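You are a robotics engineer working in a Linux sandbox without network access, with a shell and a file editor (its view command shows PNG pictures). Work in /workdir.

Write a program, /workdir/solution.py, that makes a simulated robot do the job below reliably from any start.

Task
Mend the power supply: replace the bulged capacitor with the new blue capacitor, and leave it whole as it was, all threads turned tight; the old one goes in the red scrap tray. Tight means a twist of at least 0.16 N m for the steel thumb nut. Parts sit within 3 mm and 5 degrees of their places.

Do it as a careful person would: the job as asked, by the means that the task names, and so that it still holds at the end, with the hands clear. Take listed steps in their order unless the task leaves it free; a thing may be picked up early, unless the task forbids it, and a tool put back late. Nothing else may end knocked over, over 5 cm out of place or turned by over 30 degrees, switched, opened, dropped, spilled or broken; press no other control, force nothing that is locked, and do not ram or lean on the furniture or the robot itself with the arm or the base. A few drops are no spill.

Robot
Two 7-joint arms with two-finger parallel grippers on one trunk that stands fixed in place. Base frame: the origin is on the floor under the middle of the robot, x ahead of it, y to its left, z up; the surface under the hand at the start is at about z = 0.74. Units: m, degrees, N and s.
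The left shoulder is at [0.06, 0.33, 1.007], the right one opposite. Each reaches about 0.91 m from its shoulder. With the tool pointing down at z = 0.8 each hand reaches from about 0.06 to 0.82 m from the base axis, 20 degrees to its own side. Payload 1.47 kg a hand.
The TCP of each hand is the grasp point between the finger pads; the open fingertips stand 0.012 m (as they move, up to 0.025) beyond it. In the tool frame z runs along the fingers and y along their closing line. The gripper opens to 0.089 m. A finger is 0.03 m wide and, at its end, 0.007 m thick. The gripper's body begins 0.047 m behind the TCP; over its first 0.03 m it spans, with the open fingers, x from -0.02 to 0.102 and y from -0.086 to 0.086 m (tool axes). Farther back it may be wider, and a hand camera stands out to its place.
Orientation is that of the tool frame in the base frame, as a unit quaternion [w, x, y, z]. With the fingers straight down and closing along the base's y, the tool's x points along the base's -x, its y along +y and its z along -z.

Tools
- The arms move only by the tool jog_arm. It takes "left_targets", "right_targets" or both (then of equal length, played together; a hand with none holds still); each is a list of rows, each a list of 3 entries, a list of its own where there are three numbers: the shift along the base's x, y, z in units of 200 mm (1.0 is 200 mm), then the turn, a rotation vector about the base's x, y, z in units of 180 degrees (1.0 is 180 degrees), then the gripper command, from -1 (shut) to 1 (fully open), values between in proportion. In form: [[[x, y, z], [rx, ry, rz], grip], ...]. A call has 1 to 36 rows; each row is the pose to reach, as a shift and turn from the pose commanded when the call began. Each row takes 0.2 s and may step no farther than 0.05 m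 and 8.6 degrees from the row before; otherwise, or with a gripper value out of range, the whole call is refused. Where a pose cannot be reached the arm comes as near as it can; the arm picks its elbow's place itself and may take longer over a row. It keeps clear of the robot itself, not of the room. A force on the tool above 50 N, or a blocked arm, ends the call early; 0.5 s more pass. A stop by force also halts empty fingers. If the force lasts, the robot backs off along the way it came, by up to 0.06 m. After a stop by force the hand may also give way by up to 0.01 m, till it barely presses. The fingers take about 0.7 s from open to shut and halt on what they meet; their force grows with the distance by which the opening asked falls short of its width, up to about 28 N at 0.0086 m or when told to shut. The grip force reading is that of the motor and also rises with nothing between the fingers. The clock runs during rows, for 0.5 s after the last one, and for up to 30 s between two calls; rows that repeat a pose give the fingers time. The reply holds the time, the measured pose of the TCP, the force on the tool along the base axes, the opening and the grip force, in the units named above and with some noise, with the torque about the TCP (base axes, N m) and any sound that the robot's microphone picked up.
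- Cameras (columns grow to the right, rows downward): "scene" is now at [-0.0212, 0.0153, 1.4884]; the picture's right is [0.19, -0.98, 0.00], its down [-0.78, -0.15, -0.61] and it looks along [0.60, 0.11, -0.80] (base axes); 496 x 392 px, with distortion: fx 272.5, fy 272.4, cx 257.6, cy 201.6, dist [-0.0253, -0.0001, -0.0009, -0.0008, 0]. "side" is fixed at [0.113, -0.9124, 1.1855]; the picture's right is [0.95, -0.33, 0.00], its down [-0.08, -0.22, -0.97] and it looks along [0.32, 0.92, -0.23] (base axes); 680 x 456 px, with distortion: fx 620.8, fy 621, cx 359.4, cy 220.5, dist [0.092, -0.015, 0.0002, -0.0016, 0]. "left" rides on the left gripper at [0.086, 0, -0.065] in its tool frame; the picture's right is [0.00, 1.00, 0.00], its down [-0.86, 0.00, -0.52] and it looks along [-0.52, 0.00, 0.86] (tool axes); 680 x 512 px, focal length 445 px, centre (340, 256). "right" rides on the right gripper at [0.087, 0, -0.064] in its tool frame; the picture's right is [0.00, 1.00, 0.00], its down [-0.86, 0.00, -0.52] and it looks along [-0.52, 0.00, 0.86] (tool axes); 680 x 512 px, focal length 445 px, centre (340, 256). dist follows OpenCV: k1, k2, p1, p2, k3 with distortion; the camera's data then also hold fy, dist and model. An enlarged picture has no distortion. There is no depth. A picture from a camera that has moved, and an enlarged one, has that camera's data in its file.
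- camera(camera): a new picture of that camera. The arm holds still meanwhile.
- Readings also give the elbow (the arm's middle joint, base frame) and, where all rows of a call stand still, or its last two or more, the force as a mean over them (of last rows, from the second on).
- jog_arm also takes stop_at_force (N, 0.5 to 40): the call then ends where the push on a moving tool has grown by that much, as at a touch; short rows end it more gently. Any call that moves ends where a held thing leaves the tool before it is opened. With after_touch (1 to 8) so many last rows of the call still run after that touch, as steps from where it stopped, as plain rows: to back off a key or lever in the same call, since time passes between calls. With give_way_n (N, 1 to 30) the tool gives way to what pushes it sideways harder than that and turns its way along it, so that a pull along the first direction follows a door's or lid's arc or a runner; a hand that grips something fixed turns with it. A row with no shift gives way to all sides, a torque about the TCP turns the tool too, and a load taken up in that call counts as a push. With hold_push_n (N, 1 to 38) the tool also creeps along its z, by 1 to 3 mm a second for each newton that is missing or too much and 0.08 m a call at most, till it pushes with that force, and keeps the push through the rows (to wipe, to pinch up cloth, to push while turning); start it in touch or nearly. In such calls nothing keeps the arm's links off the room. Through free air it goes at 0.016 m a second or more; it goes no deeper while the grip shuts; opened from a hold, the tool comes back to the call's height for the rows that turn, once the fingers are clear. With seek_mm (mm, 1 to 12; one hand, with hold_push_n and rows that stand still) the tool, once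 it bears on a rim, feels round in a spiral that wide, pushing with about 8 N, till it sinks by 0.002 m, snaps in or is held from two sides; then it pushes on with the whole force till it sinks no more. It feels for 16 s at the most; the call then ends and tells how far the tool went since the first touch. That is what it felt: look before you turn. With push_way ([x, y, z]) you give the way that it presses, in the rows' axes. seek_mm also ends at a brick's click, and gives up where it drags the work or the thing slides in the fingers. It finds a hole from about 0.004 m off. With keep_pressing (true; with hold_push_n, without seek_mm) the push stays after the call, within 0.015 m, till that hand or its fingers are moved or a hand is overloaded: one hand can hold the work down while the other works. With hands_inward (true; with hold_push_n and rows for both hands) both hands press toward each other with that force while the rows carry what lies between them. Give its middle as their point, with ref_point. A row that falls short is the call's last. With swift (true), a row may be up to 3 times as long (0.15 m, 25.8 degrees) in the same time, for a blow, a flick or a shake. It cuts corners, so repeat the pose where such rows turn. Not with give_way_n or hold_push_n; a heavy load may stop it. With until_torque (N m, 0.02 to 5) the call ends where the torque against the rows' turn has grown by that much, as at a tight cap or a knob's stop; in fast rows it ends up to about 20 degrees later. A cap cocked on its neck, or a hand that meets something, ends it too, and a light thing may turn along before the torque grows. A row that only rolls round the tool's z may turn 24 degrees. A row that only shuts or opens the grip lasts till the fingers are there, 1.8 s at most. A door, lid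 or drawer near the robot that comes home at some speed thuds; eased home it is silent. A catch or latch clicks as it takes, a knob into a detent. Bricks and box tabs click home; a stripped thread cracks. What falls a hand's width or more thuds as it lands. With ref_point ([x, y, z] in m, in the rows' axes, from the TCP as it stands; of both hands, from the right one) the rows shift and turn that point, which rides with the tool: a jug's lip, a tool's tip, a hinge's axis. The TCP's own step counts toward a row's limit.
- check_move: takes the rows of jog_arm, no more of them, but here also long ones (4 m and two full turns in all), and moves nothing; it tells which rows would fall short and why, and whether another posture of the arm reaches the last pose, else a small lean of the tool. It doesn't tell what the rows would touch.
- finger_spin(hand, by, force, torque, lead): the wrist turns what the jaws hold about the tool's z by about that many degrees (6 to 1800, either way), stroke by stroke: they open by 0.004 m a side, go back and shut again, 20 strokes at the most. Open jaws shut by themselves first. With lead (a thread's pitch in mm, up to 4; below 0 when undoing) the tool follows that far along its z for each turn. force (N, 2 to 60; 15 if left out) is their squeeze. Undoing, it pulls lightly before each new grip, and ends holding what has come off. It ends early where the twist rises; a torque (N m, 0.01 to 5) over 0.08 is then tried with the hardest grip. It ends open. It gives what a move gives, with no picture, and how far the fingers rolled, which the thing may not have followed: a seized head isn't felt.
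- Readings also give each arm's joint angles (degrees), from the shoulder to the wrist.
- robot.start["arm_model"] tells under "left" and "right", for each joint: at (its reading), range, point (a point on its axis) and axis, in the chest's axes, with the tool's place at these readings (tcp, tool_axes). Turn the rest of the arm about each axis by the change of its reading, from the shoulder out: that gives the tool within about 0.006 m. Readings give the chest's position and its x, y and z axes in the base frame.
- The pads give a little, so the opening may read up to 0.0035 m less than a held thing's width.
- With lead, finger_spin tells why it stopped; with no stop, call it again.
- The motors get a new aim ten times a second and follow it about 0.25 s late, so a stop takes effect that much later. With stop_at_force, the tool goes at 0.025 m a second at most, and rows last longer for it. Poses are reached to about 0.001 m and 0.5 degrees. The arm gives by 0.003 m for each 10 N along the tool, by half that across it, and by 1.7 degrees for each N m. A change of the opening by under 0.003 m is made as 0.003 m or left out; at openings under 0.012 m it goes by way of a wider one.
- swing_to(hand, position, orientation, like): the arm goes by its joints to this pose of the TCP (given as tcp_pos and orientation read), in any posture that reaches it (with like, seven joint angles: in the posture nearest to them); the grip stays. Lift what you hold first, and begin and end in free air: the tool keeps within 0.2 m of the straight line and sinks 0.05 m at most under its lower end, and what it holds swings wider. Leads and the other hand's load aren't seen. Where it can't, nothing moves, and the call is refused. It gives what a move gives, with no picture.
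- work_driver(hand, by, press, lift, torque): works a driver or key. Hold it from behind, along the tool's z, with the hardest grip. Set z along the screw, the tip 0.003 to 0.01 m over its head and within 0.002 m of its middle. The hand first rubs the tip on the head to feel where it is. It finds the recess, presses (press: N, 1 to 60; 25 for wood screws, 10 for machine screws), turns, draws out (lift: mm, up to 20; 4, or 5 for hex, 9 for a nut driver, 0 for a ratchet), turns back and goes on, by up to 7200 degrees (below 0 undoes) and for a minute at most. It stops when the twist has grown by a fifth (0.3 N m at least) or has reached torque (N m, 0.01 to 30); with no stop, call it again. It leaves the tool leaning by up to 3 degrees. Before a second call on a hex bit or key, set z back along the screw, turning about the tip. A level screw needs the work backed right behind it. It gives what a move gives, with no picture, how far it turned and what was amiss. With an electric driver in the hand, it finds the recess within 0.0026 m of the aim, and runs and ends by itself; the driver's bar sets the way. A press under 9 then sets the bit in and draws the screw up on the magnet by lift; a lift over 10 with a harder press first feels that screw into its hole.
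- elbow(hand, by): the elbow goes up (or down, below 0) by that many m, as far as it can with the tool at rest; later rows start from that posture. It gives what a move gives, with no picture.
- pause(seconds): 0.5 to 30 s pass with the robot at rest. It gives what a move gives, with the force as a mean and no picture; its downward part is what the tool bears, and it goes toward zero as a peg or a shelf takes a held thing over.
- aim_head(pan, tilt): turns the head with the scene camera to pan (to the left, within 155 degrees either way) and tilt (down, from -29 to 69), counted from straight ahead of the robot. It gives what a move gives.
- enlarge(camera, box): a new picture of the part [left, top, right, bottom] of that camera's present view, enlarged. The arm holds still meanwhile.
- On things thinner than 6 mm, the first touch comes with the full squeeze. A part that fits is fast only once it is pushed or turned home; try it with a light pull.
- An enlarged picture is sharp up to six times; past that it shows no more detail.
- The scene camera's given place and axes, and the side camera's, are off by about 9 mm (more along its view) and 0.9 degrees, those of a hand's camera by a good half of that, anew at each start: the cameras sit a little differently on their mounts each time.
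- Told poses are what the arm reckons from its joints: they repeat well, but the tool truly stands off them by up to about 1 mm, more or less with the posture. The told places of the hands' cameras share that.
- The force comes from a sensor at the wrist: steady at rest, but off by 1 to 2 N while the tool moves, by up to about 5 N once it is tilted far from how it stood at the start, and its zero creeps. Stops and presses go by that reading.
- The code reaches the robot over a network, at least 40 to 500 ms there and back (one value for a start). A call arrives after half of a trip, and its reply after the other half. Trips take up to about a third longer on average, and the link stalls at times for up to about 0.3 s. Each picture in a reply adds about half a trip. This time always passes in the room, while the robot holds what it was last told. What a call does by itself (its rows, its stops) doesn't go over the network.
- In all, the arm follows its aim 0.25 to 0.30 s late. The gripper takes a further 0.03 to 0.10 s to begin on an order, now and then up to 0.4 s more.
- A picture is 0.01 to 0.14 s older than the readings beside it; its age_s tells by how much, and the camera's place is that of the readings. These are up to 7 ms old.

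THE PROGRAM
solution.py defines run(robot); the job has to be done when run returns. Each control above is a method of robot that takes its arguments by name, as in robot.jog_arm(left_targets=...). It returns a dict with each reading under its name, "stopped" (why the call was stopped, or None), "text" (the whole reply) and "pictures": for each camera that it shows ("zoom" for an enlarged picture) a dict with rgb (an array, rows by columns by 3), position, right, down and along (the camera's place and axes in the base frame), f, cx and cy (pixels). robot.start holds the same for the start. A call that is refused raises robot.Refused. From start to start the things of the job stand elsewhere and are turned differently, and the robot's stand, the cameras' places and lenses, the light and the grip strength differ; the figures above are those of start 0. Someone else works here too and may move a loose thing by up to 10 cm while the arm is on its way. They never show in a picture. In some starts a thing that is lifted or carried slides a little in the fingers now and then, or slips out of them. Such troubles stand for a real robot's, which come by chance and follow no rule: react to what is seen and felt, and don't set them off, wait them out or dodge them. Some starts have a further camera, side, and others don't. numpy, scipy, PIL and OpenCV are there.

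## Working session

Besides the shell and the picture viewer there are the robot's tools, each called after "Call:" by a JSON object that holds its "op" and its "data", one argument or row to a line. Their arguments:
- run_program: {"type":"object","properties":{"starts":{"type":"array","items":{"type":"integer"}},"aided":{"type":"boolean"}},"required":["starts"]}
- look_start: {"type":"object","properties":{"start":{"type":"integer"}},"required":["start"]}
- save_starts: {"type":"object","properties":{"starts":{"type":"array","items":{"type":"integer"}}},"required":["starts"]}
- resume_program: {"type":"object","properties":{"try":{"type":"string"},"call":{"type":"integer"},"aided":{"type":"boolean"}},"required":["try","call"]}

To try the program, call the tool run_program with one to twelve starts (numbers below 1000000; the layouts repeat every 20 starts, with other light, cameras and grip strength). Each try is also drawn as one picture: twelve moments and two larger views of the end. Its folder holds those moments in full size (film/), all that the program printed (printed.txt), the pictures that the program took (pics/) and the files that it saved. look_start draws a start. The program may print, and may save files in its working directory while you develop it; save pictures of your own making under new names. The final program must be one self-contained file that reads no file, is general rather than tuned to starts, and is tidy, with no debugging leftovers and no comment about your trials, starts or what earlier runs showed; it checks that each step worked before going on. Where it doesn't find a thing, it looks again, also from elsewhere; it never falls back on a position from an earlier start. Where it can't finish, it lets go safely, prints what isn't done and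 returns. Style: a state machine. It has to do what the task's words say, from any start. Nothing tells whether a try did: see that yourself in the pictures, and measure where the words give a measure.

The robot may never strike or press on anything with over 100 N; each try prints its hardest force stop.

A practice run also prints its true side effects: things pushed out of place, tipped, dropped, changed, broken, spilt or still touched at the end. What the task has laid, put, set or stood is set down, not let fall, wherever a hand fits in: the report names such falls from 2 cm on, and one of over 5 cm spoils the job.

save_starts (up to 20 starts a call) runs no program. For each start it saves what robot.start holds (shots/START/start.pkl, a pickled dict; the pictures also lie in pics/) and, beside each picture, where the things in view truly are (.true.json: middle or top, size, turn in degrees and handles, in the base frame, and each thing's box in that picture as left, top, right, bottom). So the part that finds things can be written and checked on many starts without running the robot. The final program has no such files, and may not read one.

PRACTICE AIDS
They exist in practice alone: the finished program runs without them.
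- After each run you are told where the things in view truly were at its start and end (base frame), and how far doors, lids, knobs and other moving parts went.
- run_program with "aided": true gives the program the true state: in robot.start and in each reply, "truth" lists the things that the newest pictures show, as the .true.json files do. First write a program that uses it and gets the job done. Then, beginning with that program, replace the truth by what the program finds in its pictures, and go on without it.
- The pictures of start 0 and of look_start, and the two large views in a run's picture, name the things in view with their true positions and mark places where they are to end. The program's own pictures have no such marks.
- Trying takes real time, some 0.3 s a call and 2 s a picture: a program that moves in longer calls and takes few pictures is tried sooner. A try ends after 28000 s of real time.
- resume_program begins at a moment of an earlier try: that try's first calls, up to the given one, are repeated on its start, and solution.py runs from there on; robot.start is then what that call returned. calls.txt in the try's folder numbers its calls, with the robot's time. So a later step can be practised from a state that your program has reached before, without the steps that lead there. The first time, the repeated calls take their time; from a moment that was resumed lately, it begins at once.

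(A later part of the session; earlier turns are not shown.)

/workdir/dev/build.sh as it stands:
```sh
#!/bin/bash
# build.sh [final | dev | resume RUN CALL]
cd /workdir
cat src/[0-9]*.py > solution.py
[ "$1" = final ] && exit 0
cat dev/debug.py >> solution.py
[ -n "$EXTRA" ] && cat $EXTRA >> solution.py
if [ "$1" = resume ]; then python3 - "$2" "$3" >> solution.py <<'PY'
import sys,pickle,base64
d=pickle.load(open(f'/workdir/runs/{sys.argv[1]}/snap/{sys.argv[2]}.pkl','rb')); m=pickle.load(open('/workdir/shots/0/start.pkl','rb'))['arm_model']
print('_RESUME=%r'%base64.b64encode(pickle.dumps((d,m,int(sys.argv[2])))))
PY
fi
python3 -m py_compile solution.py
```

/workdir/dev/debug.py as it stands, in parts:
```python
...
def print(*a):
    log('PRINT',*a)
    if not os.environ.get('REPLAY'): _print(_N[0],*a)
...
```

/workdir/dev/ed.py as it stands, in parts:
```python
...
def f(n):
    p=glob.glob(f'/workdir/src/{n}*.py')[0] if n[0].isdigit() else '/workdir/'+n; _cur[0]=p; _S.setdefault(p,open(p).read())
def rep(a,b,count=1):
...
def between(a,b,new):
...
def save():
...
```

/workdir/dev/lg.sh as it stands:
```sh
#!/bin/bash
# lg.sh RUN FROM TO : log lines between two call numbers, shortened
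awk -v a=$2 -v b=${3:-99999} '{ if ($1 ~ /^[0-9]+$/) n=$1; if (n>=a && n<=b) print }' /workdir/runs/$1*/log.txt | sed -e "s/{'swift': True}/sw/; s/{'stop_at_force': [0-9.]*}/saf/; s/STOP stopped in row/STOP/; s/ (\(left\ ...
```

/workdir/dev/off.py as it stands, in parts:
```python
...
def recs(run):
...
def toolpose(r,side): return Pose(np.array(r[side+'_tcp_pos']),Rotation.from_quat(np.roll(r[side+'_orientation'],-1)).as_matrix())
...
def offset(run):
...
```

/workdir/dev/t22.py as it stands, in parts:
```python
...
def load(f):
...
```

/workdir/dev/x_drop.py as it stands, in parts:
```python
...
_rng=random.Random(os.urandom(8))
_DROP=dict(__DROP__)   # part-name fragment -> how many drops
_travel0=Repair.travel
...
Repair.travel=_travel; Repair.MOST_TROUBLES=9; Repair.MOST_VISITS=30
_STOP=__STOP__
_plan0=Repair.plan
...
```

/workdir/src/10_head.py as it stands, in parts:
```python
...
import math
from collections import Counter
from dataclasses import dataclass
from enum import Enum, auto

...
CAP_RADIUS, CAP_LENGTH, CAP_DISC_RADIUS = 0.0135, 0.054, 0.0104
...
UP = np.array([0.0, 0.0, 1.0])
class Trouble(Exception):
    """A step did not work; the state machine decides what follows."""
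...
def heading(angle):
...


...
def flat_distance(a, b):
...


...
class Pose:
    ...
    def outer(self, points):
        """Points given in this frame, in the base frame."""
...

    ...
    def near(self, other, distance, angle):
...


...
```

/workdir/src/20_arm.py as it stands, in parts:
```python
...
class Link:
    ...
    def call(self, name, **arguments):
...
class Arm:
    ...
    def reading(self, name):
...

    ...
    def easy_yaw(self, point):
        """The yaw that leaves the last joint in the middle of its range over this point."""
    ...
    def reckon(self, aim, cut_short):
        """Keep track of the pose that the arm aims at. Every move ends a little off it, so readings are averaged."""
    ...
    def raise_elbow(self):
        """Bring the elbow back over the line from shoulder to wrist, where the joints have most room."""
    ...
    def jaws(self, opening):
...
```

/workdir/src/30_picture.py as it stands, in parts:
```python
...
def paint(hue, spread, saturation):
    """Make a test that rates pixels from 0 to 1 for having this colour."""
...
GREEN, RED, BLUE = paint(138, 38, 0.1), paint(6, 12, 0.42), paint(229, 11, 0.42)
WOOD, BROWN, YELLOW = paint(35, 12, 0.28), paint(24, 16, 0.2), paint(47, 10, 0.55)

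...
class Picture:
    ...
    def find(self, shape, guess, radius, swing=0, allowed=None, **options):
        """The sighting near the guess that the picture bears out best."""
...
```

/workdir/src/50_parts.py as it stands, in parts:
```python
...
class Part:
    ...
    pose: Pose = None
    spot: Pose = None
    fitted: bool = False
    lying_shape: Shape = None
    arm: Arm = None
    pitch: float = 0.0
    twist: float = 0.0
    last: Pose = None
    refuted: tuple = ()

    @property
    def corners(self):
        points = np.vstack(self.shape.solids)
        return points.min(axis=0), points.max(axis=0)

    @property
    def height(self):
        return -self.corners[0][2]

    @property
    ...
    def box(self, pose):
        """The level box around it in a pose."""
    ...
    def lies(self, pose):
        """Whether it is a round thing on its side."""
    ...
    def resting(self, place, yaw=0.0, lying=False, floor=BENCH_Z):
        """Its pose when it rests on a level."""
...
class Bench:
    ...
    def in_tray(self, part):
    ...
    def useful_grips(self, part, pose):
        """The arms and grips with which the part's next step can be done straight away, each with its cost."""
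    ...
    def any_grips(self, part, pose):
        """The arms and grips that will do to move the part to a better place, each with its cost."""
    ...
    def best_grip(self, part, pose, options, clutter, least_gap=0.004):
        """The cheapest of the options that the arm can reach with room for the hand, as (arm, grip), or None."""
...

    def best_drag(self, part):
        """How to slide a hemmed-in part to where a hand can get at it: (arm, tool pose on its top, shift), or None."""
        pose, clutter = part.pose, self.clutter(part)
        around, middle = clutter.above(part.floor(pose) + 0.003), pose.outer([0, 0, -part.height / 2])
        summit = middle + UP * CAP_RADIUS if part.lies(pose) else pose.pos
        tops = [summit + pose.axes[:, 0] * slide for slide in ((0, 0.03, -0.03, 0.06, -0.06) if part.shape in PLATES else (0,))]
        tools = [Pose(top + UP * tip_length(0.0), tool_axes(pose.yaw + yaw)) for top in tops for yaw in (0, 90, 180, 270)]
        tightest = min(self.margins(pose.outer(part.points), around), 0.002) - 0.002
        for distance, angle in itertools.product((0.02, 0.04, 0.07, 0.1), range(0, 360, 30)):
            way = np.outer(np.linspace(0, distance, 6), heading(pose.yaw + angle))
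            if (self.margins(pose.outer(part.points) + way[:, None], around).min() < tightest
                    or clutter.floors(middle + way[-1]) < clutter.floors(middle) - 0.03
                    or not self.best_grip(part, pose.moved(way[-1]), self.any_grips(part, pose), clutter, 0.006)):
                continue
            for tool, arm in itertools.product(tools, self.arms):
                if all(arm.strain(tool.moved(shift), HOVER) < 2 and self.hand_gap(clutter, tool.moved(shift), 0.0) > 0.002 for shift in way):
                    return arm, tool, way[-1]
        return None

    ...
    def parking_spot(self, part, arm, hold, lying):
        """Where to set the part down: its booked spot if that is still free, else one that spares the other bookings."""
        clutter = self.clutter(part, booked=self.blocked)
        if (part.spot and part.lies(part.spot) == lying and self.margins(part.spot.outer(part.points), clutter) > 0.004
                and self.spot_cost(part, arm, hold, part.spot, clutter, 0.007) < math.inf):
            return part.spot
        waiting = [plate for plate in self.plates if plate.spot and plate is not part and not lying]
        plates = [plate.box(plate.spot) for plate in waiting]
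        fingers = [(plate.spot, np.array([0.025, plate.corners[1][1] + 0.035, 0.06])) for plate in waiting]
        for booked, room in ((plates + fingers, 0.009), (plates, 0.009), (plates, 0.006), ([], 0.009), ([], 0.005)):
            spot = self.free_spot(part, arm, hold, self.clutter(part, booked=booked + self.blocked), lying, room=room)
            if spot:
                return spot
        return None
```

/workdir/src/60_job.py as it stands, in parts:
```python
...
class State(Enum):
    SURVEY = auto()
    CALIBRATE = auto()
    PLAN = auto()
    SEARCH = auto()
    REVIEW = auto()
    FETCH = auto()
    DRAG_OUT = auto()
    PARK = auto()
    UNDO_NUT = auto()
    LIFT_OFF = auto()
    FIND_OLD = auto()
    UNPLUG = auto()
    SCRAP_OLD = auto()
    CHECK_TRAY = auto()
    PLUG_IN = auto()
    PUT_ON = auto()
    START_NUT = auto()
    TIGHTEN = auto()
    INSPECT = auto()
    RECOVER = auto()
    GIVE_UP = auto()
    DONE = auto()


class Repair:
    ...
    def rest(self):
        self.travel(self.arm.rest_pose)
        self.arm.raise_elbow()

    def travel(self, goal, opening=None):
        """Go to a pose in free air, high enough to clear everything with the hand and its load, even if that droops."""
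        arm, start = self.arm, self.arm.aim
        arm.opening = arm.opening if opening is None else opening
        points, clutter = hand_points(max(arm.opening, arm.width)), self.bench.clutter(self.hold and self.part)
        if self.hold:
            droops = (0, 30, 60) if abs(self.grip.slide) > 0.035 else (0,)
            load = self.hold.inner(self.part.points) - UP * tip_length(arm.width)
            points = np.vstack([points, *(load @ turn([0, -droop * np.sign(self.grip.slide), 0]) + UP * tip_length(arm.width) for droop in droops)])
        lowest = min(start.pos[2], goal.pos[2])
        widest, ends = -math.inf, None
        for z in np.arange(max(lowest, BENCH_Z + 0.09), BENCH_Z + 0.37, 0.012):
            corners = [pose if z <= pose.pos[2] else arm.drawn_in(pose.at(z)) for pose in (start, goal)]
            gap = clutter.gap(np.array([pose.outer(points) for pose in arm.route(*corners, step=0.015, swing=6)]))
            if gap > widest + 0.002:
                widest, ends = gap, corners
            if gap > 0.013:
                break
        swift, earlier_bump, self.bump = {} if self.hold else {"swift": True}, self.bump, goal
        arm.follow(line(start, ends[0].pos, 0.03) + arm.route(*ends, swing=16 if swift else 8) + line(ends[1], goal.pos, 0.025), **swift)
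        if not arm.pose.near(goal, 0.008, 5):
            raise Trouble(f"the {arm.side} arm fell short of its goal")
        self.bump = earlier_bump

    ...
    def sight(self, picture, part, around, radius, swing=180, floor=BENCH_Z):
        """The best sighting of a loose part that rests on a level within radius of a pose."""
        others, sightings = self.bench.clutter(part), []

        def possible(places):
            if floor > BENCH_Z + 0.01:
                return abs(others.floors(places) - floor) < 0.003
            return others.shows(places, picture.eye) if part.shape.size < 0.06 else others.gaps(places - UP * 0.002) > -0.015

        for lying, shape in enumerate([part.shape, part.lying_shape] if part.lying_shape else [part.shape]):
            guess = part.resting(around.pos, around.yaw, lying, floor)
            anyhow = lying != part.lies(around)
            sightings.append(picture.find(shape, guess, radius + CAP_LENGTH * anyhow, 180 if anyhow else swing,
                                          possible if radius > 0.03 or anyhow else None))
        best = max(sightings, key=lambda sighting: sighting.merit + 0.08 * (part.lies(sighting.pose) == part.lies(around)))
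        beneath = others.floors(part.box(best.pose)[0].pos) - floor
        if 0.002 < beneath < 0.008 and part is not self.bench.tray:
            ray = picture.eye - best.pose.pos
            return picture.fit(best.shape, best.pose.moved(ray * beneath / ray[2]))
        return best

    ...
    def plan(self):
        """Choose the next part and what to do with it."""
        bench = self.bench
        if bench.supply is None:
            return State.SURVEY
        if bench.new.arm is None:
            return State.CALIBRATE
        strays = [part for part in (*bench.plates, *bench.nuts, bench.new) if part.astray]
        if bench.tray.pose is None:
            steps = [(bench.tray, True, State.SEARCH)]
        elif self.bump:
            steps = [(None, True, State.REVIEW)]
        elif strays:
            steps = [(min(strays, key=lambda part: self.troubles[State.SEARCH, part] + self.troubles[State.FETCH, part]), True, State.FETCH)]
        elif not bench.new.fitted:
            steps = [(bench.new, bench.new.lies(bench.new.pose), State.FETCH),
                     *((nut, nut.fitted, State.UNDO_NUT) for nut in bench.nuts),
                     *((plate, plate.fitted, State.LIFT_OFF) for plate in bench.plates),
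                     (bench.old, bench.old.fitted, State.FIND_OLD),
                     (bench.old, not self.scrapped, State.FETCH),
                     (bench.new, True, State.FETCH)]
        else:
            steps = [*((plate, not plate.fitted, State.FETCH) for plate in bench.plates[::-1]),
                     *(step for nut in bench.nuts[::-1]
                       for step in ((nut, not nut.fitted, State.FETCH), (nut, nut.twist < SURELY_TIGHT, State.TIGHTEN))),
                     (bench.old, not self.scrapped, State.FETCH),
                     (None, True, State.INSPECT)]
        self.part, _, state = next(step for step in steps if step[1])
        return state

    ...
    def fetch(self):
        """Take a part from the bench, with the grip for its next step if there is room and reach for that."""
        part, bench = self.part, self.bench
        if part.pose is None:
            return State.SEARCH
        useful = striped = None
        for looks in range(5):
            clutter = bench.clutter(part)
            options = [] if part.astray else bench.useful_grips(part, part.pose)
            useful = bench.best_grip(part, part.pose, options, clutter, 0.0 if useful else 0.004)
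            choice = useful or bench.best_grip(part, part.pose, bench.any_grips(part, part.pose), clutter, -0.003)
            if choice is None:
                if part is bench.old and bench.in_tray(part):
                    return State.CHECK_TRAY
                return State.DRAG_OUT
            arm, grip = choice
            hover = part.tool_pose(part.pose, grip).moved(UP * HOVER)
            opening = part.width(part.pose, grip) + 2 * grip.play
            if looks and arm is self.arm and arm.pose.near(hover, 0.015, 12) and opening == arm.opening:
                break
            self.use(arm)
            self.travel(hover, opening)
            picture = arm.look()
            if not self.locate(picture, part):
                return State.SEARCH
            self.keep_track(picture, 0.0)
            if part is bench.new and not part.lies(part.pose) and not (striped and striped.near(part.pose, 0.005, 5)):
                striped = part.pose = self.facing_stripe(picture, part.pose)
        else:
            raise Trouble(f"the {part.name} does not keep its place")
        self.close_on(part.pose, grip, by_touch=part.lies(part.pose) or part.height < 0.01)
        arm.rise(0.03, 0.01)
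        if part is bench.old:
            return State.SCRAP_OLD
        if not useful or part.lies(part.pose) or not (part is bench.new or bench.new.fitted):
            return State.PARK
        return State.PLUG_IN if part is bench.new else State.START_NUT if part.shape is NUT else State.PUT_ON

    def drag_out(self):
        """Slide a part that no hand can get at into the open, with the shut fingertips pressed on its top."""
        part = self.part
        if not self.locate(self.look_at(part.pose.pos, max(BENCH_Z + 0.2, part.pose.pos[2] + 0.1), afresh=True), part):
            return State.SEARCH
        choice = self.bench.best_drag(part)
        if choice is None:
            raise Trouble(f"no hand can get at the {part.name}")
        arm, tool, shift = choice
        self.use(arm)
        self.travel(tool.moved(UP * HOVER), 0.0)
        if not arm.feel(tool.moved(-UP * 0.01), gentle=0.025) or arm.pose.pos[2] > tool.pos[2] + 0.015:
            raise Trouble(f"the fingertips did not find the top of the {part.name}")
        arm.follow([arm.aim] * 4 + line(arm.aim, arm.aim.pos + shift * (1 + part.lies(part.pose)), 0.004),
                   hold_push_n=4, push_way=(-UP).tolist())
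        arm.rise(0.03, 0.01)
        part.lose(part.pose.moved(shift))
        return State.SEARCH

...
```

```bash
cd /workdir && cat > dev/ja.py <<'EOF'
from off import *
run=glob.glob('/workdir/runs/'+sys.argv[1]+'*')[0]; o=offset(run); a,b=int(sys.argv[2]),int(sys.argv[3])
for i,(n,kw,r) in enumerate(recs(run)):
    k=i+1+o
    if a<=k<=b and n in('jog_arm','elbow','swing_to'):
        h='left' if 'left_targets' in kw or kw.get('hand')=='left' else 'right'
        print(k,h,r[h+'_tcp_pos'],r[h+'_joint angles'],r[h+'_elbow'],[l[:200] for l in r['text'].split('\n') if 'short' in l or 'reach' in l])
EOF
cd dev && python3 ja.py 030 134 149; python3 -c "
import pickle
m=pickle.load(open('/workdir/shots/0/start.pkl','rb'))['arm_model']['left']
print(m['range']); print(m['point']); print(m['axis']); print(m['at'])"; W=170 ./lg.sh 030_start0 338 360
```

```text
134 left [0.5019, -0.0071, 1.0109] [167.4, -28.6, -115.4, 88.8, -25.9, 79.3, 17.0] [0.227, 0.319, 1.253] []
136 left [0.4742, -0.0347, 0.8257] [169.7, -45.4, -117.4, 104.6, -46.7, 60.5, -17.9] [0.29, 0.324, 1.1949] []
138 left [0.4745, -0.0338, 0.7622] [171.6, -52.8, -121.1, 105.1, -55.1, 56.4, -13.2] [0.314, 0.3219, 1.162] []
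139 left [0.4745, -0.0339, 0.7635] [171.5, -52.7, -121.0, 105.1, -55.1, 56.5, -13.2] [0.3131, 0.322, 1.1631] []
140 left [0.4745, -0.034, 0.7638] [171.5, -52.7, -121.0, 105.1, -55.0, 56.5, -13.2] [0.3131, 0.322, 1.1631] []
141 left [0.475, -0.034, 0.7941] [169.7, -50.3, -117.8, 104.9, -52.5, 59.4, -14.5] [0.3058, 0.3271, 1.175] []
142 left [0.4514, -0.1015, 0.9745] [175.3, -57.4, -91.0, 83.8, -57.5, 92.1, 41.9] [0.3111, 0.298, 1.164] ['left hand out of reach, approached as far as the arm can: row 15 (row 15: joint 1 at its end (1 is at the shoulder); short by 0.012 m and 7.0 degrees)']
143 left [0.4521, -0.0999, 0.9808] [175.2, -58.2, -89.5, 83.1, -58.4, 93.6, 42.4] [0.3122, 0.2978, 1.162] ['left hand out of reach, approached as far as the arm can: row 2 (row 2: joint 1 at its end (1 is at the shoulder); short by 0.006 m and 0.0 degrees)']
144 left [0.4446, -0.105, 0.9749] [175.1, -58.6, -89.2, 84.9, -59.0, 92.4, 41.2] [0.313, 0.2991, 1.16] ['left hand out of reach, approached as far as the arm can: row 1 (row 1: joint 1 at its end (1 is at the shoulder); short by 0.025 m and 5.0 degrees)']
145 left [0.445, -0.1055, 0.9808] [175.4, -58.2, -89.1, 83.9, -58.6, 93.0, 40.8] [0.3119, 0.2971, 1.1621] ['left hand out of reach, approached as far as the arm can: row 2 (row 2: joint 1 at its end (1 is at the shoulder); short by 0.006 m and 0.0 degrees)']
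146 left [0.4476, -0.1062, 0.9772] [175.1, -60.2, -87.7, 84.2, -60.6, 93.4, 38.1] [0.3171, 0.299, 1.1549] ['left hand out of reach, approached as far as the arm can: row 1 (row 1: joint 1 at its end (1 is at the shoulder); short by 0.008 m and 4.0 degrees)']
147 left [0.4476, -0.1052, 0.9977] [175.6, -51.7, -93.9, 82.8, -51.8, 89.7, 34.3] [0.296, 0.2959, 1.1857] []
148 left [0.2786, 0.0125, 0.8094] [147.5, -63.2, -87.6, 139.5, -70.4, 71.7, 14.3] [0.308, 0.4259, 1.1409] []
149 left [0.2791, 0.0126, 0.7642] [150.4, -64.0, -96.0, 140.0, -77.2, 66.6, 16.4] [0.3171, 0.4158, 1.13] []
[[-175.0, 175.0], [-116.0, 118.0], [-175.0, 175.0], [-3.0, 181.0], [-175.0, 175.0], [-95.0, 178.0], [-175.0, 175.0]]
[[0.06, 0.33, 0.0], [0.06, 0.33, 0.0], [-0.0581, 0.4613, 0.2338], [-0.016, 0.4483, 0.2624], [0.2936, 0.3213, 0.3687], [0.2936, 0.3213, 0.3687], [0.362, 0.2883, 0.2717]]
[[0.0, 0.0, -1.0], [0.7435, 0.6688, 0.0], [0.4031, -0.4481, -0.798], [0.4414, 0.859, -0.2594], [-0.8967, 0.4328, -0.0929], [0.4346, 0.9006, 0.0003], [0.0003, -0.0004, 1.0]]
[48.03, -37.06, -25.49, 118.76, -15.12, 95.36, -154.24]
 338 t=803.7 l n=4 d=[ 0. 0. 30.] r=0.0 p=[0.2803 0.0496 0.7946] y=89.5 l=[0.1 0.1] F=[-0.6, 0.1, -1.1] Tz=-0.01 w=0.0472 g=28.0 J7=-37 
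== put_on insulating strip (call 338, t=804)
 339 t=806.8 l n=12 d=[265.4 103.5 108. ] r=0.3 p=[0.5451 0.1522 0.9015] y=89.4 l=[-0.1 0.1] F=[0.3, 0.3, -0.4] Tz=0.0 w=0.0541 g=0.0 J7=-82 
 340 camera 'scene'
PRINT put_on: 
== recover insulating strip (call 340, t=807)
 341 t=808.0 l n=1 d=[0. 0. 0.] r=0.0 p=[0.5451 0.1529 0.9017] y=89.5 l=[-0.2 0. ] F=[0.0, 0.2, -0.3] Tz=-0.01 w=0.06 g=0.1 J7=-82 
 342 t=809.0 l n=1 d=[0. 0. 0.] r=0.0 p=[0.5451 0.1529 0.9017] y=89.5 l=[-0.2 0. ] F=[0.2, 0.1, -0.4] Tz=-0.01 w=0.068 g=0.0 J7=-82 
 343 t=810.7 l n=5 d=[ 0. 0. 65.] r=0.0 p=[0.5452 0.1532 0.9667] y=89.5 l=[-0.2 0. ] F=[0.1, 0.2, -0.4] Tz=-0.01 w=0.068 g=0.0 J7=-79 
== search insulating strip (call 343, t=811)
 344 t=811.5 l n=1 d=[ 0.4 -0.3 -34.1] r=0.4 sw p=[0.5456 0.1532 0.9326] y=90.0 l=[-0.1 0.1] F=[-0.1, 0.7, -0.8] Tz=-0.01 w=0.0611 g=0.0 J7=-80 
 345 camera 'left'
 fit STRIP pic345 r=0.01 [0.555 0.171 0.8459] d=[ 9.4 6.4 -2.1] yaw=-89.96 sup=0.34 seen=1.00 tint=0.00 no 0.3s
 346 t=813.2 l n=3 d=[ -2.9 -25. 77.4] r=3.8 sw p=[0.5424 0.128 1.0102] y=86.5 l=[ 0.1 -0.1] F=[-0.3, 0.1, -0.1] Tz=-0.03 w=0.0888 g=0.0 J7=-78 
 347 camera 'left'
 348 t=815.3 l n=6 d=[38.5 33.4 -0.1] r=89.9 sw p=[0.5817 0.1605 1.0101] y=176.2 l=[-0.1 0. ] F=[-0.1, 0.3, -0.3] Tz=-0.02 w=0.0888 g=0.0 J7=-1 
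 349 camera 'left'
 fit COVER pic347 r=0.01 [0.4114 0.0866 0.8 ] d=[-0.5 -0.3 0. ] yaw=-90.60 sup=0.94 seen=0.46 tint=0.83 OK 0.3s
 fit OLD_CAP pic347 r=0.07 [0.4262 0.2875 0.798 ] d=[ 10.5 -38.6 0. ] yaw=-164.55 sup=0.81 seen=1.00 tint=1.00 OK 0.3s
 fit LYING_OLD_CAP pic347 r=0.01 [0.408 0.3238 0.7575] d=[-7.6 -2.3 0. ] yaw=-153.03 sup=0.78 seen=1.00 tint=0.53 OK 0.1s
 fit TRAY pic347 r=0.01 [0.4232 0.2886 0.768 ] d=[-1. 2.7 0. ] yaw=-81.51 sup=0.76 seen=0.94 tint=0.91 OK 0.1s
 fit NUT pic349 r=0.01 [ 0.3449 -0.1777 0.754 ] d=[-9.6 10.4 0. ] yaw=-165.12 sup=0.00 seen=0.00 tint=1.00 no 0.1s
 fit NUT pic349 r=0.01 [ 0.6295 -0.0167 0.754 ] d=[ 1. -0.2 0. ] yaw=89.88 sup=0.75 seen=1.00 tint=1.00 OK 0.1s
 fit COVER pic349 r=0.01 [0.4126 0.0858 0.8 ] d=[ 0.7 -1.1 0. ] yaw=-90.99 sup=0.95 seen=0.91 tint=0.88 OK 0.2s
 fit OLD_CAP pic349 r=0.07 [0.4284 0.2863 0.798 ] d=[ 20.4 -37.6 0. ] yaw=-153.03 sup=0.73 seen=1.00 tint=1.00 OK 0.3s
 fit LYING_OLD_CAP pic349 r=0.01 [0.4073 0.3153 0.7575] d=[-0.7 -8.5 0. ] yaw=-140.68 sup=0.57 seen=1.00 tint=0.62 OK 0.1s
 fit TRAY pic349 r=0.01 [0.427 0.2865 0.768 ] d=[ 3.7 -2.1 0. ] yaw=-81.51 sup=0.67 seen=1.00 tint=0.94 OK 0.1s
 fit BLOCK pic349 r=0.01 [ 0.5516 -0.0414 0.758 ] d=[ 0.9 -1.4 0. ] yaw=-90.02 sup=0.90 seen=0.86 tint=0.65 OK 0.1s
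== review (call 349, t=815)
 350 t=825.4 l n=1 d=[ 0.2 -11.3 -0. ] r=1.1 sw p=[0.5816 0.1506 1.0105] y=175.0 l=[-0.1 -0.1] F=[-0.2, 0.7, -0.5] Tz=-0.01 w=0.0888 g=0.1 J7=-1 
 351 camera 'left'
 352 t=827.4 l n=6 d=[-39. -32.9 -0.1] r=90.0 sw p=[0.5425 0.1172 1.0102] y=84.6 l=[-0.1 -0.1] F=[-0.4, 0.8, -0.4] Tz=-0.01 w=0.0888 g=0.1 J7=-79 
 353 camera 'left'
 fit NUT pic351 r=0.01 [ 0.3537 -0.1793 0.754 ] d=[-0.8 8.8 0. ] yaw=-165.12 sup=0.00 seen=0.00 tint=1.00 no 0.1s
 fit NUT pic351 r=0.11 [ 0.2704 -0.1582 0.754 ] d=[-84.1 29.9 0. ] yaw=-165.12 sup=0.50 seen=1.00 tint=1.00 no 0.3s
 fit NUT pic351 r=0.01 [ 0.6297 -0.0167 0.754 ] d=[ 0.2 -0. 0. ] yaw=89.88 sup=0.83 seen=1.00 tint=1.00 OK 0.1s
 fit COVER pic351 r=0.01 [0.4128 0.0855 0.8 ] d=[ 0.3 -0.3 0. ] yaw=-90.97 sup=0.96 seen=0.94 tint=0.88 OK 0.2s
 fit OLD_CAP pic351 r=0.01 [0.4288 0.2859 0.798 ] d=[ 0.3 -0.4 0. ] yaw=-153.03 sup=0.73 seen=1.00 tint=1.00 OK 0.1s
 fit LYING_OLD_CAP pic351 r=0.07 [0.3921 0.3057 0.7575] d=[-36.4 19.4 0. ] yaw=-118.64 sup=0.78 seen=1.00 tint=0.51 OK 0.7s
 fit TRAY pic351 r=0.01 [0.4271 0.286 0.768 ] d=[ 3.9 -2.6 0. ] yaw=-81.52 sup=0.71 seen=0.85 tint=0.94 OK 0.1s
 fit BLOCK pic351 r=0.01 [ 0.5518 -0.0416 0.758 ] d=[ 0.2 -0.2 0. ] yaw=-90.23 sup=0.85 seen=1.00 tint=0.89 OK 0.1s
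 fit COVER pic353 r=0.01 [0.4115 0.0868 0.8 ] d=[-1.3 1.3 0. ] yaw=-90.55 sup=0.94 seen=0.45 tint=0.83 OK 0.3s
 fit OLD_CAP pic353 r=0.01 [0.4261 0.2877 0.798 ] d=[-2.6 1.8 0. ] yaw=-153.03 sup=0.86 seen=1.00 tint=1.00 OK 0.1s
 fit LYING_OLD_CAP pic353 r=0.07 [0.4088 0.3253 0.7575] d=[-19.9 39.4 0. ] yaw=-155.27 sup=0.91 seen=1.00 tint=0.53 OK 0.7s
 fit TRAY pic353 r=0.01 [0.4231 0.2886 0.768 ] d=[-4. 2.6 0. ] yaw=-81.46 sup=0.77 seen=0.77 tint=0.88 OK 0.2s
== fetch insulating strip (call 353, t=827)
== drag_out insulating strip (call 353, t=827)
 354 t=832.6 l n=6 d=[-52.2 31.4 -70. ] r=86.9 sw p=[0.4902 0.148 0.9393] y=172.0 l=[0. 0.1] F=[-0.1, 0.4, 0.2] Tz=-0.01 w=0.0888 g=0.1 J7=13 
 355 camera 'left'
 fit STRIP pic355 r=0.01 [0.4782 0.1495 0.7595] d=[-0. -0.8 0. ] yaw=-91.15 sup=0.77 seen=0.79 tint=1.00 OK 0.1s
PRINT drag_out: no hand can get at the insulating strip
== recover insulating strip (call 355, t=833)
 356 t=834.7 l n=1 d=[0. 0. 0.] r=0.0 p=[0.4907 0.1481 0.9397] y=171.7 l=[ 0. -0.] F=[-0.2, 0.2, -0.1] Tz=-0.01 w=0.0888 g=0.1 J7=13 
== fetch insulating strip (call 356, t=835)
== drag_out insulating strip (call 356, t=835)
 357 t=836.8 l n=6 d=[-13.8 -11. 0.1] r=90.1 sw p=[0.4763 0.1376 0.9399] y=81.5 l=[-0.1 0.1] F=[-0.1, 0.6, -0.7] Tz=-0.01 w=0.0888 g=0.1 J7=-73 
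 358 camera 'left'
 fit STRIP pic358 r=0.01 [0.4776 0.1508 0.7595] d=[-0.6 1.3 0. ] yaw=-91.51 sup=0.87 seen=0.67 tint=1.00 OK 0.1s
PRINT drag_out: no hand can get at the insulating strip
== recover insulating strip (call 358, t=837)
 359 t=838.9 l n=1 d=[0. 0. 0.] r=0.0 p=[0.4764 0.1373 0.94 ] y=81.7 l=[-0.2 0. ] F=[-0.2, 0.8, -0.7] Tz=-0.01 w=0.0888 g=0.0 J7=-73 
== fetch insulating strip (call 359, t=839)
== drag_out insulating strip (call 359, t=839)
 360 t=841.0 l n=6 d=[13.2 11.6 0. ] r=90.2 sw p=[0.4894 0.1487 0.9396] y=172.3 l=[0.1 0.1] F=[0.4, 0.4, -0.4] Tz=-0.01 w=0.0888 g=0.1 J7=13 
```

```bash
cd /workdir/dev && cat > t23.py <<'EOF'
from off import *
for run in sorted(glob.glob('/workdir/runs/02[1-2]*'))+glob.glob('/workdir/runs/030*'):
    if not os.path.exists(run+'/rec.pkl'): continue
    out={'left':[],'right':[]}
    for n,kw,r in recs(run):
        if n=='jog_arm':
            h='left' if 'left_targets' in kw else 'right'; s=1 if h=='left' else -1
            T=toolpose(r,h); S=np.array([.06,.33*s,1.007]); W=T.outer([0,0,-.247]); E=np.array(r[h+'_elbow'])
            a=(W-S)/np.linalg.norm(W-S); up=UP-a*a[2]; up/=np.linalg.norm(up); side=np.cross(up,a)*s
            out[h].append([*r[h+'_joint angles'][:3],math.degrees(math.atan2((E-S)@side,(E-S)@up)),E[2],'short' in r['text']])
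    for h,v in out.items():
        v=np.array(v,float)
        if len(v): print(os.path.basename(run),h[0],len(v),'J1',v[:,0].min(),v[:,0].max(),'J2',v[:,1].min(),v[:,1].max(),'J3',v[:,2].min(),v[:,2].max(),'swivel',v[:,3].min().round(),np.median(v[:,3]).round(),v[:,3].max().round(),'Ez',v[:,4].min(),'short',v[:,5].sum())
EOF
python3 t23.py
```

```text
021_start0 l 226 J1 -13.5 139.0 J2 -36.6 80.7 J3 -151.0 5.7 swivel -78.0 -48.0 5.0 Ez 1.043 short 0.0
021_start0 r 8 J1 -21.5 36.3 J2 -41.5 48.9 J3 -23.6 45.5 swivel 1.0 18.0 33.0 Ez 1.1659 short 0.0
021_start2 l 251 J1 -13.3 39.6 J2 -45.9 62.5 J3 -31.4 30.3 swivel -10.0 12.0 34.0 Ez 1.0961 short 0.0
021_start2 r 94 J1 -55.5 34.6 J2 -40.6 66.4 J3 -17.0 69.8 swivel -21.0 23.0 60.0 Ez 1.1041 short 0.0
021_start3 l 175 J1 -31.1 45.9 J2 -47.0 55.1 J3 -32.8 43.8 swivel -5.0 11.0 36.0 Ez 1.135 short 0.0
021_start3 r 92 J1 -14.6 163.3 J2 -63.9 40.5 J3 -159.1 50.9 swivel -20.0 19.0 67.0 Ez 1.1339 short 0.0
021_start4 l 89 J1 -11.5 44.1 J2 -39.2 31.5 J3 -18.5 41.5 swivel -6.0 6.0 20.0 Ez 1.23 short 0.0
021_start4 r 180 J1 -11.9 61.3 J2 -43.6 33.9 J3 -72.5 30.2 swivel -21.0 5.0 29.0 Ez 1.2209 short 0.0
021_start5 l 218 J1 -46.3 62.5 J2 -39.0 65.2 J3 -18.8 79.1 swivel -15.0 10.0 35.0 Ez 1.087 short 0.0
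021_start5 r 88 J1 -19.1 46.4 J2 -40.9 46.8 J3 -23.3 38.1 swivel -13.0 6.0 25.0 Ez 1.1729 short 0.0
021_start6 l 130 J1 -4.1 62.7 J2 -39.5 52.8 J3 -19.7 38.3 swivel -3.0 0.0 18.0 Ez 1.1431 short 0.0
021_start6 r 8 J1 -20.5 32.4 J2 -40.5 49.6 J3 -22.2 45.4 swivel 1.0 15.0 28.0 Ez 1.1621 short 0.0
021_start7 l 169 J1 -23.1 66.4 J2 -49.3 48.0 J3 -35.2 49.7 swivel -15.0 3.0 41.0 Ez 1.1651 short 0.0
021_start7 r 89 J1 -8.0 158.3 J2 -62.5 50.6 J3 -150.0 29.2 swivel -36.0 5.0 66.0 Ez 1.137 short 0.0
021_start9 l 12 J1 -4.4 30.0 J2 -37.8 31.6 J3 -12.8 13.0 swivel 7.0 7.0 12.0 Ez 1.23 short 0.0
021_start9 r 8 J1 9.7 36.7 J2 -47.0 24.1 J3 -32.4 5.8 swivel -4.0 0.0 35.0 Ez 1.2391 short 0.0
022_start0 l 251 J1 -13.5 141.0 J2 -50.0 76.8 J3 -115.8 6.0 swivel -74.0 -38.0 41.0 Ez 1.0621 short 0.0
022_start0 r 8 J1 -21.4 36.7 J2 -41.2 49.4 J3 -23.7 45.3 swivel 1.0 18.0 33.0 Ez 1.1639 short 0.0
022_start2 l 162 J1 -5.6 113.2 J2 -52.1 53.3 J3 -70.6 34.2 swivel -50.0 1.0 45.0 Ez 1.141 short 0.0
022_start2 r 123 J1 -55.6 34.3 J2 -41.0 60.3 J3 -17.2 55.9 swivel -24.0 25.0 40.0 Ez 1.119 short 0.0
030_start0 l 177 J1 -132.7 175.6 J2 -71.8 58.9 J3 -146.1 154.0 swivel -57.0 -11.0 77.0 Ez 1.13 short 5.0
030_start0 r 21 J1 0.7 39.2 J2 -39.4 32.9 J3 -19.6 17.3 swivel -1.0 2.0 18.0 Ez 1.225 short 0.0
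```

```bash
cd /workdir/dev && python3 ja.py 030 106 136 | grep left | cut -c1-150; python3 ja.py 022_start0 1 60 | grep left | cut -c1-150 | head -30
```

```text
106 left [0.5456, 0.1513, 0.9317] [86.6, 40.9, -83.0, 106.5, 42.9, 73.4, -99.4] [0.1239, 0.137, 1.224] []
108 left [0.5462, 0.1535, 0.8595] [83.9, 45.3, -76.1, 111.9, 49.6, 64.8, -103.0] [0.1339, 0.1201, 1.2041] []
109 left [0.5457, 0.1536, 0.8595] [83.7, 45.3, -76.0, 111.7, 49.5, 65.1, -102.9] [0.1339, 0.1201, 1.2041] []
110 left [0.5466, 0.1536, 0.8838] [84.9, 43.3, -78.4, 110.5, 46.9, 67.1, -101.5] [0.13, 0.1269, 1.213] []
111 left [0.465, -0.0414, 0.9019] [102.7, 54.6, -83.3, 100.0, 55.4, 78.7, -36.5] [0.0579, 0.0821, 1.1719] []
113 left [0.4652, -0.0414, 0.9019] [102.7, 54.6, -83.3, 99.9, 55.3, 78.6, -36.5] [0.0579, 0.0821, 1.1719] []
114 left [0.4652, -0.0414, 0.9019] [102.7, 54.6, -83.3, 99.9, 55.3, 78.6, -36.5] [0.0579, 0.0821, 1.1719] []
115 left [0.4656, -0.0411, 0.9665] [102.5, 50.9, -87.7, 94.1, 50.7, 85.5, -34.2] [0.062, 0.0951, 1.19] []
116 left [0.4836, -0.0571, 1.0102] [94.5, 49.2, -85.1, 81.4, 49.1, 92.0, -28.5] [0.094, 0.1021, 1.1949] []
118 left [0.3298, 0.4399, 1.077] [103.2, 48.8, -146.1, 129.7, 25.1, 93.2, -29.2] [0.0448, 0.1369, 1.2329] []
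119 left [0.3298, 0.44, 1.0769] [139.3, 38.0, -167.2, 131.2, 7.8, 86.0, -9.0] [-0.0392, 0.23, 1.269] ['left hand out of reach, approached as far as th
134 left [0.5019, -0.0071, 1.0109] [167.4, -28.6, -115.4, 88.8, -25.9, 79.3, 17.0] [0.227, 0.319, 1.253] []
136 left [0.4742, -0.0347, 0.8257] [169.7, -45.4, -117.4, 104.6, -46.7, 60.5, -17.9] [0.29, 0.324, 1.1949] []
1 left [0.3303, 0.4403, 1.0766] [-13.5, -36.5, -6.1, 130.9, -3.5, 85.7, 4.2] [-0.0702, 0.305, 1.274] []
19 left [0.5451, 0.1398, 0.9799] [15.7, 9.2, 6.0, 103.6, -0.8, 67.1, -68.5] [0.153, 0.2981, 1.288] []
21 left [0.5468, 0.2473, 0.9007] [6.0, 8.7, 3.8, 117.9, -0.5, 53.4, -119.8] [0.155, 0.3169, 1.2891] []
23 left [0.5499, 0.3131, 0.9049] [4.9, 7.7, -3.0, 118.4, 0.5, 53.9, -67.8] [0.1509, 0.325, 1.29] []
25 left [0.5472, 0.2478, 0.8998] [12.7, 8.8, -3.3, 117.8, 1.0, 53.4, -0.5] [0.1549, 0.3121, 1.288] []
27 left [0.5282, 0.186, 0.9049] [20.8, 7.7, -3.7, 118.3, 0.3, 54.0, 67.3] [0.1461, 0.3009, 1.2901] []
29 left [0.5474, 0.2478, 0.9003] [19.6, 9.1, -10.5, 117.5, 2.0, 53.8, 118.8] [0.1549, 0.306, 1.2879] []
31 left [0.4396, 0.0135, 0.8337] [89.8, 14.6, -45.7, 133.5, 159.3, 9.1, -148.1] [0.0981, 0.2209, 1.281] []
33 left [0.4424, 0.0186, 0.7677] [85.5, 26.4, -41.7, 135.0, 159.3, 21.5, -143.8] [0.1079, 0.1681, 1.2521] []
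34 left [0.4424, 0.0187, 0.7685] [85.6, 26.2, -41.7, 135.0, 159.2, 21.3, -143.9] [0.1079, 0.1691, 1.253] []
35 left [0.4423, 0.0187, 0.7685] [85.6, 26.2, -41.7, 135.0, 159.2, 21.3, -143.8] [0.1079, 0.1691, 1.253] []
36 left [0.4423, 0.018, 0.7985] [87.2, 20.6, -43.7, 135.0, 157.3, 16.2, -144.5] [0.103, 0.1929, 1.2679] []
37 left [0.4017, -0.2258, 0.8134] [118.7, 66.6, -63.4, 99.8, 22.4, 29.0, -115.5] [-0.0321, 0.063, 1.102] []
38 left [0.4011, -0.226, 0.7872] [116.8, 67.6, -60.3, 99.4, 19.6, 26.7, -111.9] [-0.0259, 0.059, 1.095] []
39 left [0.4011, -0.2259, 0.7872] [116.8, 67.5, -60.3, 99.4, 19.6, 26.7, -111.9] [-0.0259, 0.059, 1.095] []
40 left [0.4009, -0.2252, 0.7873] [116.9, 67.4, -60.3, 99.6, 19.6, 26.6, -111.9] [-0.0259, 0.059, 1.095] []
41 left [0.378, -0.2251, 0.8421] [122.6, 61.3, -64.7, 102.5, 16.2, 31.2, -111.9] [-0.0441, 0.0791, 1.1278] []
42 left [0.5457, 0.2459, 0.9138] [81.8, 42.4, -86.9, 113.4, 45.7, 71.4, -32.5] [0.14, 0.1399, 1.2209] []
44 left [0.5462, 0.2477, 0.9138] [72.7, 18.6, -68.0, 116.1, 20.1, 58.4, -145.0] [0.1401, 0.237, 1.278] []
45 left [0.5458, 0.2472, 0.8784] [68.8, 21.8, -63.4, 118.5, 24.1, 54.0, -147.3] [0.1511, 0.2252, 1.27] []
46 left [0.5452, 0.2465, 0.8792] [80.6, 64.9, -93.8, 114.0, 65.5, 83.4, 87.8] [0.155, 0.0779, 1.1349] []
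47 left [0.5461, 0.2473, 0.8792] [69.7, 22.5, -64.5, 118.4, 25.1, 54.2, -148.3] [0.1509, 0.2219, 1.269] []
48 left [0.5455, 0.2463, 0.8799] [80.5, 64.9, -93.9, 114.0, 65.7, 83.6, 87.1] [0.1552, 0.0781, 1.1351] []
49 left [0.5463, 0.2473, 0.8797] [69.9, 22.6, -64.9, 118.4, 25.4, 54.3, -148.5] [0.1501, 0.221, 1.2691] []
50 left [0.5457, 0.2463, 0.8799] [80.4, 65.4, -94.1, 113.7, 65.6, 84.1, 87.7] [0.1557, 0.0781, 1.1329] []
51 left [0.5461, 0.2465, 0.8796] [70.5, 22.9, -65.4, 118.4, 25.8, 54.5, -148.5] [0.1499, 0.2199, 1.268] []
52 left [0.5454, 0.2466, 0.8805] [80.4, 65.3, -94.2, 113.8, 65.7, 84.1, 87.6] [0.156, 0.0779, 1.1331] []
53 left [0.5459, 0.2466, 0.8807] [70.3, 22.6, -65.2, 118.3, 25.1, 54.5, -147.9] [0.1499, 0.221, 1.2689] []
54 left [0.5455, 0.2465, 0.8813] [80.4, 65.5, -94.4, 113.8, 66.0, 84.5, 87.4] [0.156, 0.0778, 1.1319] []
55 left [0.5461, 0.2473, 0.8814] [70.7, 23.1, -65.9, 118.1, 26.0, 55.0, -148.7] [0.15, 0.219, 1.268] []
```

```bash
cd /workdir && cat dev/ed.py && cat > dev/e1.py <<'EOF'
from ed import *
f('20')
between('    def raise_elbow(self):','    def jaws(self, opening):','''    def raise_elbow(self):
        """Bring the elbow back over the line from shoulder to wrist, where the joints have most room."""
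        across = np.cross(UP, heading(self.easy_yaw(self.pose.outer([0, 0, -self.WRIST_TO_TCP]))))
        if abs((self.reading("elbow") - self.shoulder) @ across) > 0.085:
            self.link.call("elbow", hand=self.side, by=0.2)
            self.reckon(self.aim, False)

    @property
    def twisted(self):
        """Whether the upper arm or the forearm has wound itself half a turn round."""
        return max(abs(self.reading("joint angles")[[2, 4]])) > 100

    def untwist(self):
        """Swing into the plain posture of the rest pose."""
        pose = self.rest_pose
        self.link.call("swing_to", hand=self.side, position=pose.pos.tolist(), like=[-22, -40, 0, 130, 0, 85, 0],
                       orientation=np.roll(Rotation.from_matrix(pose.axes).as_quat(), 1).tolist())
        self.reckon(self.pose, True)

''')
save()
EOF
cd dev; python3 ja.py 021_start3 1 400 | grep -A1 '0.3[23].*1.07' | cut -c1-120 | head -24; python3 - <<'EOF'
from off import *
# how often would J5 be wound up, and where
for run in sorted(glob.glob('/workdir/runs/02[1-2]*'))+glob.glob('/workdir/runs/030*'):
    if not os.path.exists(run+'/rec.pkl'): continue
    v=[]
    for i,(n,kw,r) in enumerate(recs(run)):
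        if n=='jog_arm':
            h='left' if 'left_targets' in kw else 'right'; j=r[h+'_joint angles']
            if abs(j[4])>100: v.append((i+1,round(j[5])))
    print(os.path.basename(run),v)
EOF
```

```text
# tiny editor: from ed import *; f('60'); rep(a,b); between(a,b,new); save()
import glob
_S={}; _cur=[None]
def f(n):
    p=glob.glob(f'/workdir/src/{n}*.py')[0] if n[0].isdigit() else '/workdir/'+n; _cur[0]=p; _S.setdefault(p,open(p).read())
def rep(a,b,count=1):
    s=_S[_cur[0]]; assert s.count(a)==count,(a,s.count(a)); _S[_cur[0]]=s.replace(a,b)
def between(a,b,new):
    s=_S[_cur[0]]; assert s.count(a)==1,(a,s.count(a)); i=s.index(a); j=s.index(b,i+len(a)) if b else len(s); _S[_cur[0]]=s[:i]+new+s[j:]
def save():
    for p,s in _S.items(): open(p,'w').write(s)
1 left [0.3299, 0.4402, 1.0767] [-4.3, -37.5, -12.5, 130.8, -7.3, 86.2, 8.5] [-0.0779, 0.3309, 1.2711] []
2 right [0.3298, -0.4405, 1.0768] [12.1, -40.7, -23.0, 130.4, -14.8, 88.2, 17.3] [-0.0869, -0.3821, 1.2609] []
3 right [0.3298, -0.4405, 1.0766] [6.2, -39.3, -19.2, 130.6, -12.2, 87.3, 13.9] [-0.084, -0.363, 1.265] ['right hand out
6 right [0.5574, 0.0339, 0.9816] [35.5, 29.5, 0.8, 74.5, -0.2, 76.2, -53.2] [0.214, -0.219, 1.236] []
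--
18 right [0.331, -0.4398, 1.0772] [34.4, -49.1, -35.0, 129.1, -25.5, 93.9, 29.9] [-0.082, -0.4641, 1.2311] []
19 right [0.3306, -0.4393, 1.0765] [2.2, -38.3, -16.6, 130.6, -10.0, 86.8, 11.5] [-0.0809, -0.3511, 1.2679] ['right hand
20 left [0.544, -0.0094, 0.9824] [27.6, 23.6, 9.4, 83.7, -3.8, 72.9, -52.3] [0.202, 0.246, 1.255] []
--
32 left [0.33, 0.4399, 1.0766] [29.6, -47.0, -32.8, 129.6, -23.1, 92.3, 26.9] [-0.086, 0.4461, 1.2391] []
33 left [0.3302, 0.4393, 1.0769] [-17.6, -36.5, -3.1, 131.0, -1.9, 85.5, 2.0] [-0.067, 0.2931, 1.274] ['left hand out of
34 right [0.465, -0.1659, 0.8344] [135.3, -19.2, -116.2, 165.1, 5.3, -38.0, -25.2] [0.1771, -0.3801, 1.276] []
--
45 right [0.3296, -0.4394, 1.0767] [126.6, 40.5, -159.1, 131.0, 13.7, 87.4, -15.5] [-0.0161, -0.196, 1.2622] []
46 right [0.3299, -0.4394, 1.0767] [133.2, 38.9, -163.1, 130.9, 10.5, 86.7, -11.9] [-0.028, -0.214, 1.267] ['right hand 
47 left [0.546, 0.099, 0.9091] [6.2, 17.1, 21.4, 106.3, -7.5, 58.0, 5.1] [0.1899, 0.297, 1.2731] []
--
77 left [0.3309, 0.4394, 1.077] [-27.6, -36.7, 4.0, 131.1, 2.2, 85.2, -2.6] [-0.056, 0.265, 1.273] []
78 right [0.5446, -0.068, 0.908] [160.0, -30.7, -122.0, 101.7, -28.8, 64.0, 19.2] [0.2382, -0.3482, 1.245] []
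--
108 right [0.3298, -0.4405, 1.0775] [51.2, -60.1, -40.1, 128.0, -35.0, 102.0, 42.0] [-0.0599, -0.5331, 1.1879] []
109 right [0.3301, -0.4395, 1.0765] [-18.6, -36.6, -2.4, 131.1, -1.5, 85.4, 1.3] [-0.066, -0.2901, 1.274] ['right hand o
110 left [0.5476, 0.0069, 0.916] [9.8, 27.3, 29.2, 92.7, -14.5, 63.8, -47.4] [0.2279, 0.2748, 1.246] []
--
021_start0 [(31, 10), (33, 22), (34, 22), (35, 22), (36, 17)]
021_start2 [(45, 19), (47, 27), (48, 26), (49, 26), (50, 23)]
021_start3 []
021_start4 []
021_start5 []
021_start6 []
021_start7 []
021_start9 []
022_start0 [(31, 9), (33, 22), (34, 21), (35, 21), (36, 16)]
022_start2 []
030_start0 []
```

```bash
cd /workdir && cat > dev/e1.py <<'EOF'
from ed import *
f('20')
between('    def raise_elbow(self):','    def jaws(self, opening):','''    def raise_elbow(self):
        """Bring the elbow back over the line from shoulder to wrist, where the joints have most room."""
        across = np.cross(UP, heading(self.easy_yaw(self.pose.outer([0, 0, -self.WRIST_TO_TCP]))))
        if abs((self.reading("elbow") - self.shoulder) @ across) > 0.085:
            self.link.call("elbow", hand=self.side, by=0.2)
            self.reckon(self.aim, False)

    @property
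    def twisted(self):
        """Whether the upper arm has wound itself round, which leaves the first joint little room."""
        return abs(self.reading("joint angles")[2]) > 100

    def untwist(self):
        """Swing into the plain posture of the rest pose, if the robot finds a way."""
        pose = self.rest_pose
        with suppress(Trouble):
            self.link.call("swing_to", hand=self.side, position=pose.pos.tolist(), like=[-22, -37, 0, 131, 0, 85, 0],
                           orientation=np.roll(Rotation.from_matrix(pose.axes).as_quat(), 1).tolist())
        self.reckon(self.pose, True)

''')
f('10')
rep('from collections import Counter\n','from collections import Counter\nfrom contextlib import suppress\n')
f('30')
rep('WOOD, BROWN, YELLOW = paint(35, 12, 0.28), paint(24, 16, 0.2), paint(47, 10, 0.55)','WOOD, BROWN = paint(35, 12, 0.28), paint(24, 16, 0.2)')
f('60')
rep('''        self.travel(self.arm.rest_pose)
        self.arm.raise_elbow()
''','''        self.travel(self.arm.rest_pose)
        if self.arm.twisted:
            self.arm.untwist()
''')
rep('''        if not arm.pose.near(goal, 0.008, 5):
            raise Trouble(f"the {arm.side} arm fell short of its goal")
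''','''        arm.raise_elbow()
        if not arm.pose.near(goal, 0.008, 5):
            raise Trouble(f"the {arm.side} arm fell short of its goal")
''')
rep('''        strays = [part for part in (*bench.plates, *bench.nuts, bench.new) if part.astray]
''','''        if self.arm.twisted:
            self.rest()
        strays = ([part for part in bench.parts if part.in_the_way]
                  or [part for part in (*bench.plates, *bench.nuts, bench.new) if part.astray])
''')
rep('''            options = [] if part.astray else bench.useful_grips(part, part.pose)
''','''            options = [] if part.astray or part.in_the_way else bench.useful_grips(part, part.pose)
''')
rep('''                    return State.CHECK_TRAY
                return State.DRAG_OUT
''','''                    return State.CHECK_TRAY
                return State.MAKE_ROOM
''')
rep('''        if part is bench.old:
            return State.SCRAP_OLD
''','''        part.in_the_way = False
        if part is bench.old:
            return State.SCRAP_OLD
''')
rep('''    def drag_out(self):
''','''    def make_room(self):
        """No hand can get at the part: have a neighbour moved away if that helps, else the part dragged out."""
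        neighbour = None if self.part.in_the_way else self.bench.hindrance(self.part)
        if neighbour is None:
            return State.DRAG_OUT
        neighbour.in_the_way, self.part.hemmed_in = True, True
        return State.PLAN

    def drag_out(self):
''')
rep('    DRAG_OUT = auto()\n','    MAKE_ROOM = auto()\n    DRAG_OUT = auto()\n')
rep('        part.in_the_way = False\n','        part.in_the_way = part.hemmed_in = False\n')
rep('''        for lying, shape in enumerate([part.shape, part.lying_shape] if part.lying_shape else [part.shape]):
            guess = part.resting(around.pos, around.yaw, lying, floor)
            anyhow = lying != part.lies(around)
            sightings.append(picture.find(shape, guess, radius + CAP_LENGTH * anyhow, 180 if anyhow else swing,
                                          possible if radius > 0.03 or anyhow else None))
''','''        for toppled in (False, True) if part.lying_shape else (False,):
            lying = part.lies(around) != toppled
            sightings.append(picture.find(part.lying_shape if lying else part.shape, part.resting(around.pos, around.yaw, lying, floor),
                                          radius + CAP_LENGTH * toppled, 180 if toppled else swing,
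                                          possible if radius > 0.03 or toppled else None))
            if radius < 0.03 and sightings[0].merit > 0.72:
                break
''')
f('50')
rep('''    refuted: tuple = ()
''','''    refuted: tuple = ()
    hemmed_in: bool = False
    in_the_way: bool = False
''')
rep('''    def best_drag(self, part):
''','''    def hindrance(self, part):
        """A loose neighbour that can be taken away and without which a hand could get at the part, or None."""
        for other in (*self.nuts, self.new, self.old, *self.plates[::-1]):
            if (other is not part and other.pose and not other.fitted and not other.hemmed_in and not self.in_tray(other)
                    and flat_distance(other.pose.pos, part.pose.pos) < 0.25
                    and self.best_grip(part, part.pose, self.any_grips(part, part.pose), self.clutter(part, other), 0.001)
                    and self.best_grip(other, other.pose, self.any_grips(other, other.pose), self.clutter(other), -0.003)):
                return other
        return None

    def best_drag(self, part):
''')
rep('''        clutter = self.clutter(part, booked=self.blocked)
        if (part.spot''','''        barred = self.blocked + [(frame, half + [0.04, 0.04, 0.1])
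                                 for frame, half in (other.box(other.pose) for other in self.parts if other.hemmed_in and other.pose)]
        clutter = self.clutter(part, booked=barred)
        if (part.spot''')
rep('booked=booked + self.blocked), lying','booked=booked + barred), lying')
save()
EOF
PYTHONPATH=dev python3 dev/e1.py && sed "s/__DROP__//; s/__STOP__/()/" dev/x_drop.py > dev/x_tmp.py && EXTRA=dev/x_tmp.py dev/build.sh resume 030_start0 353
```

```text
(no output)
```

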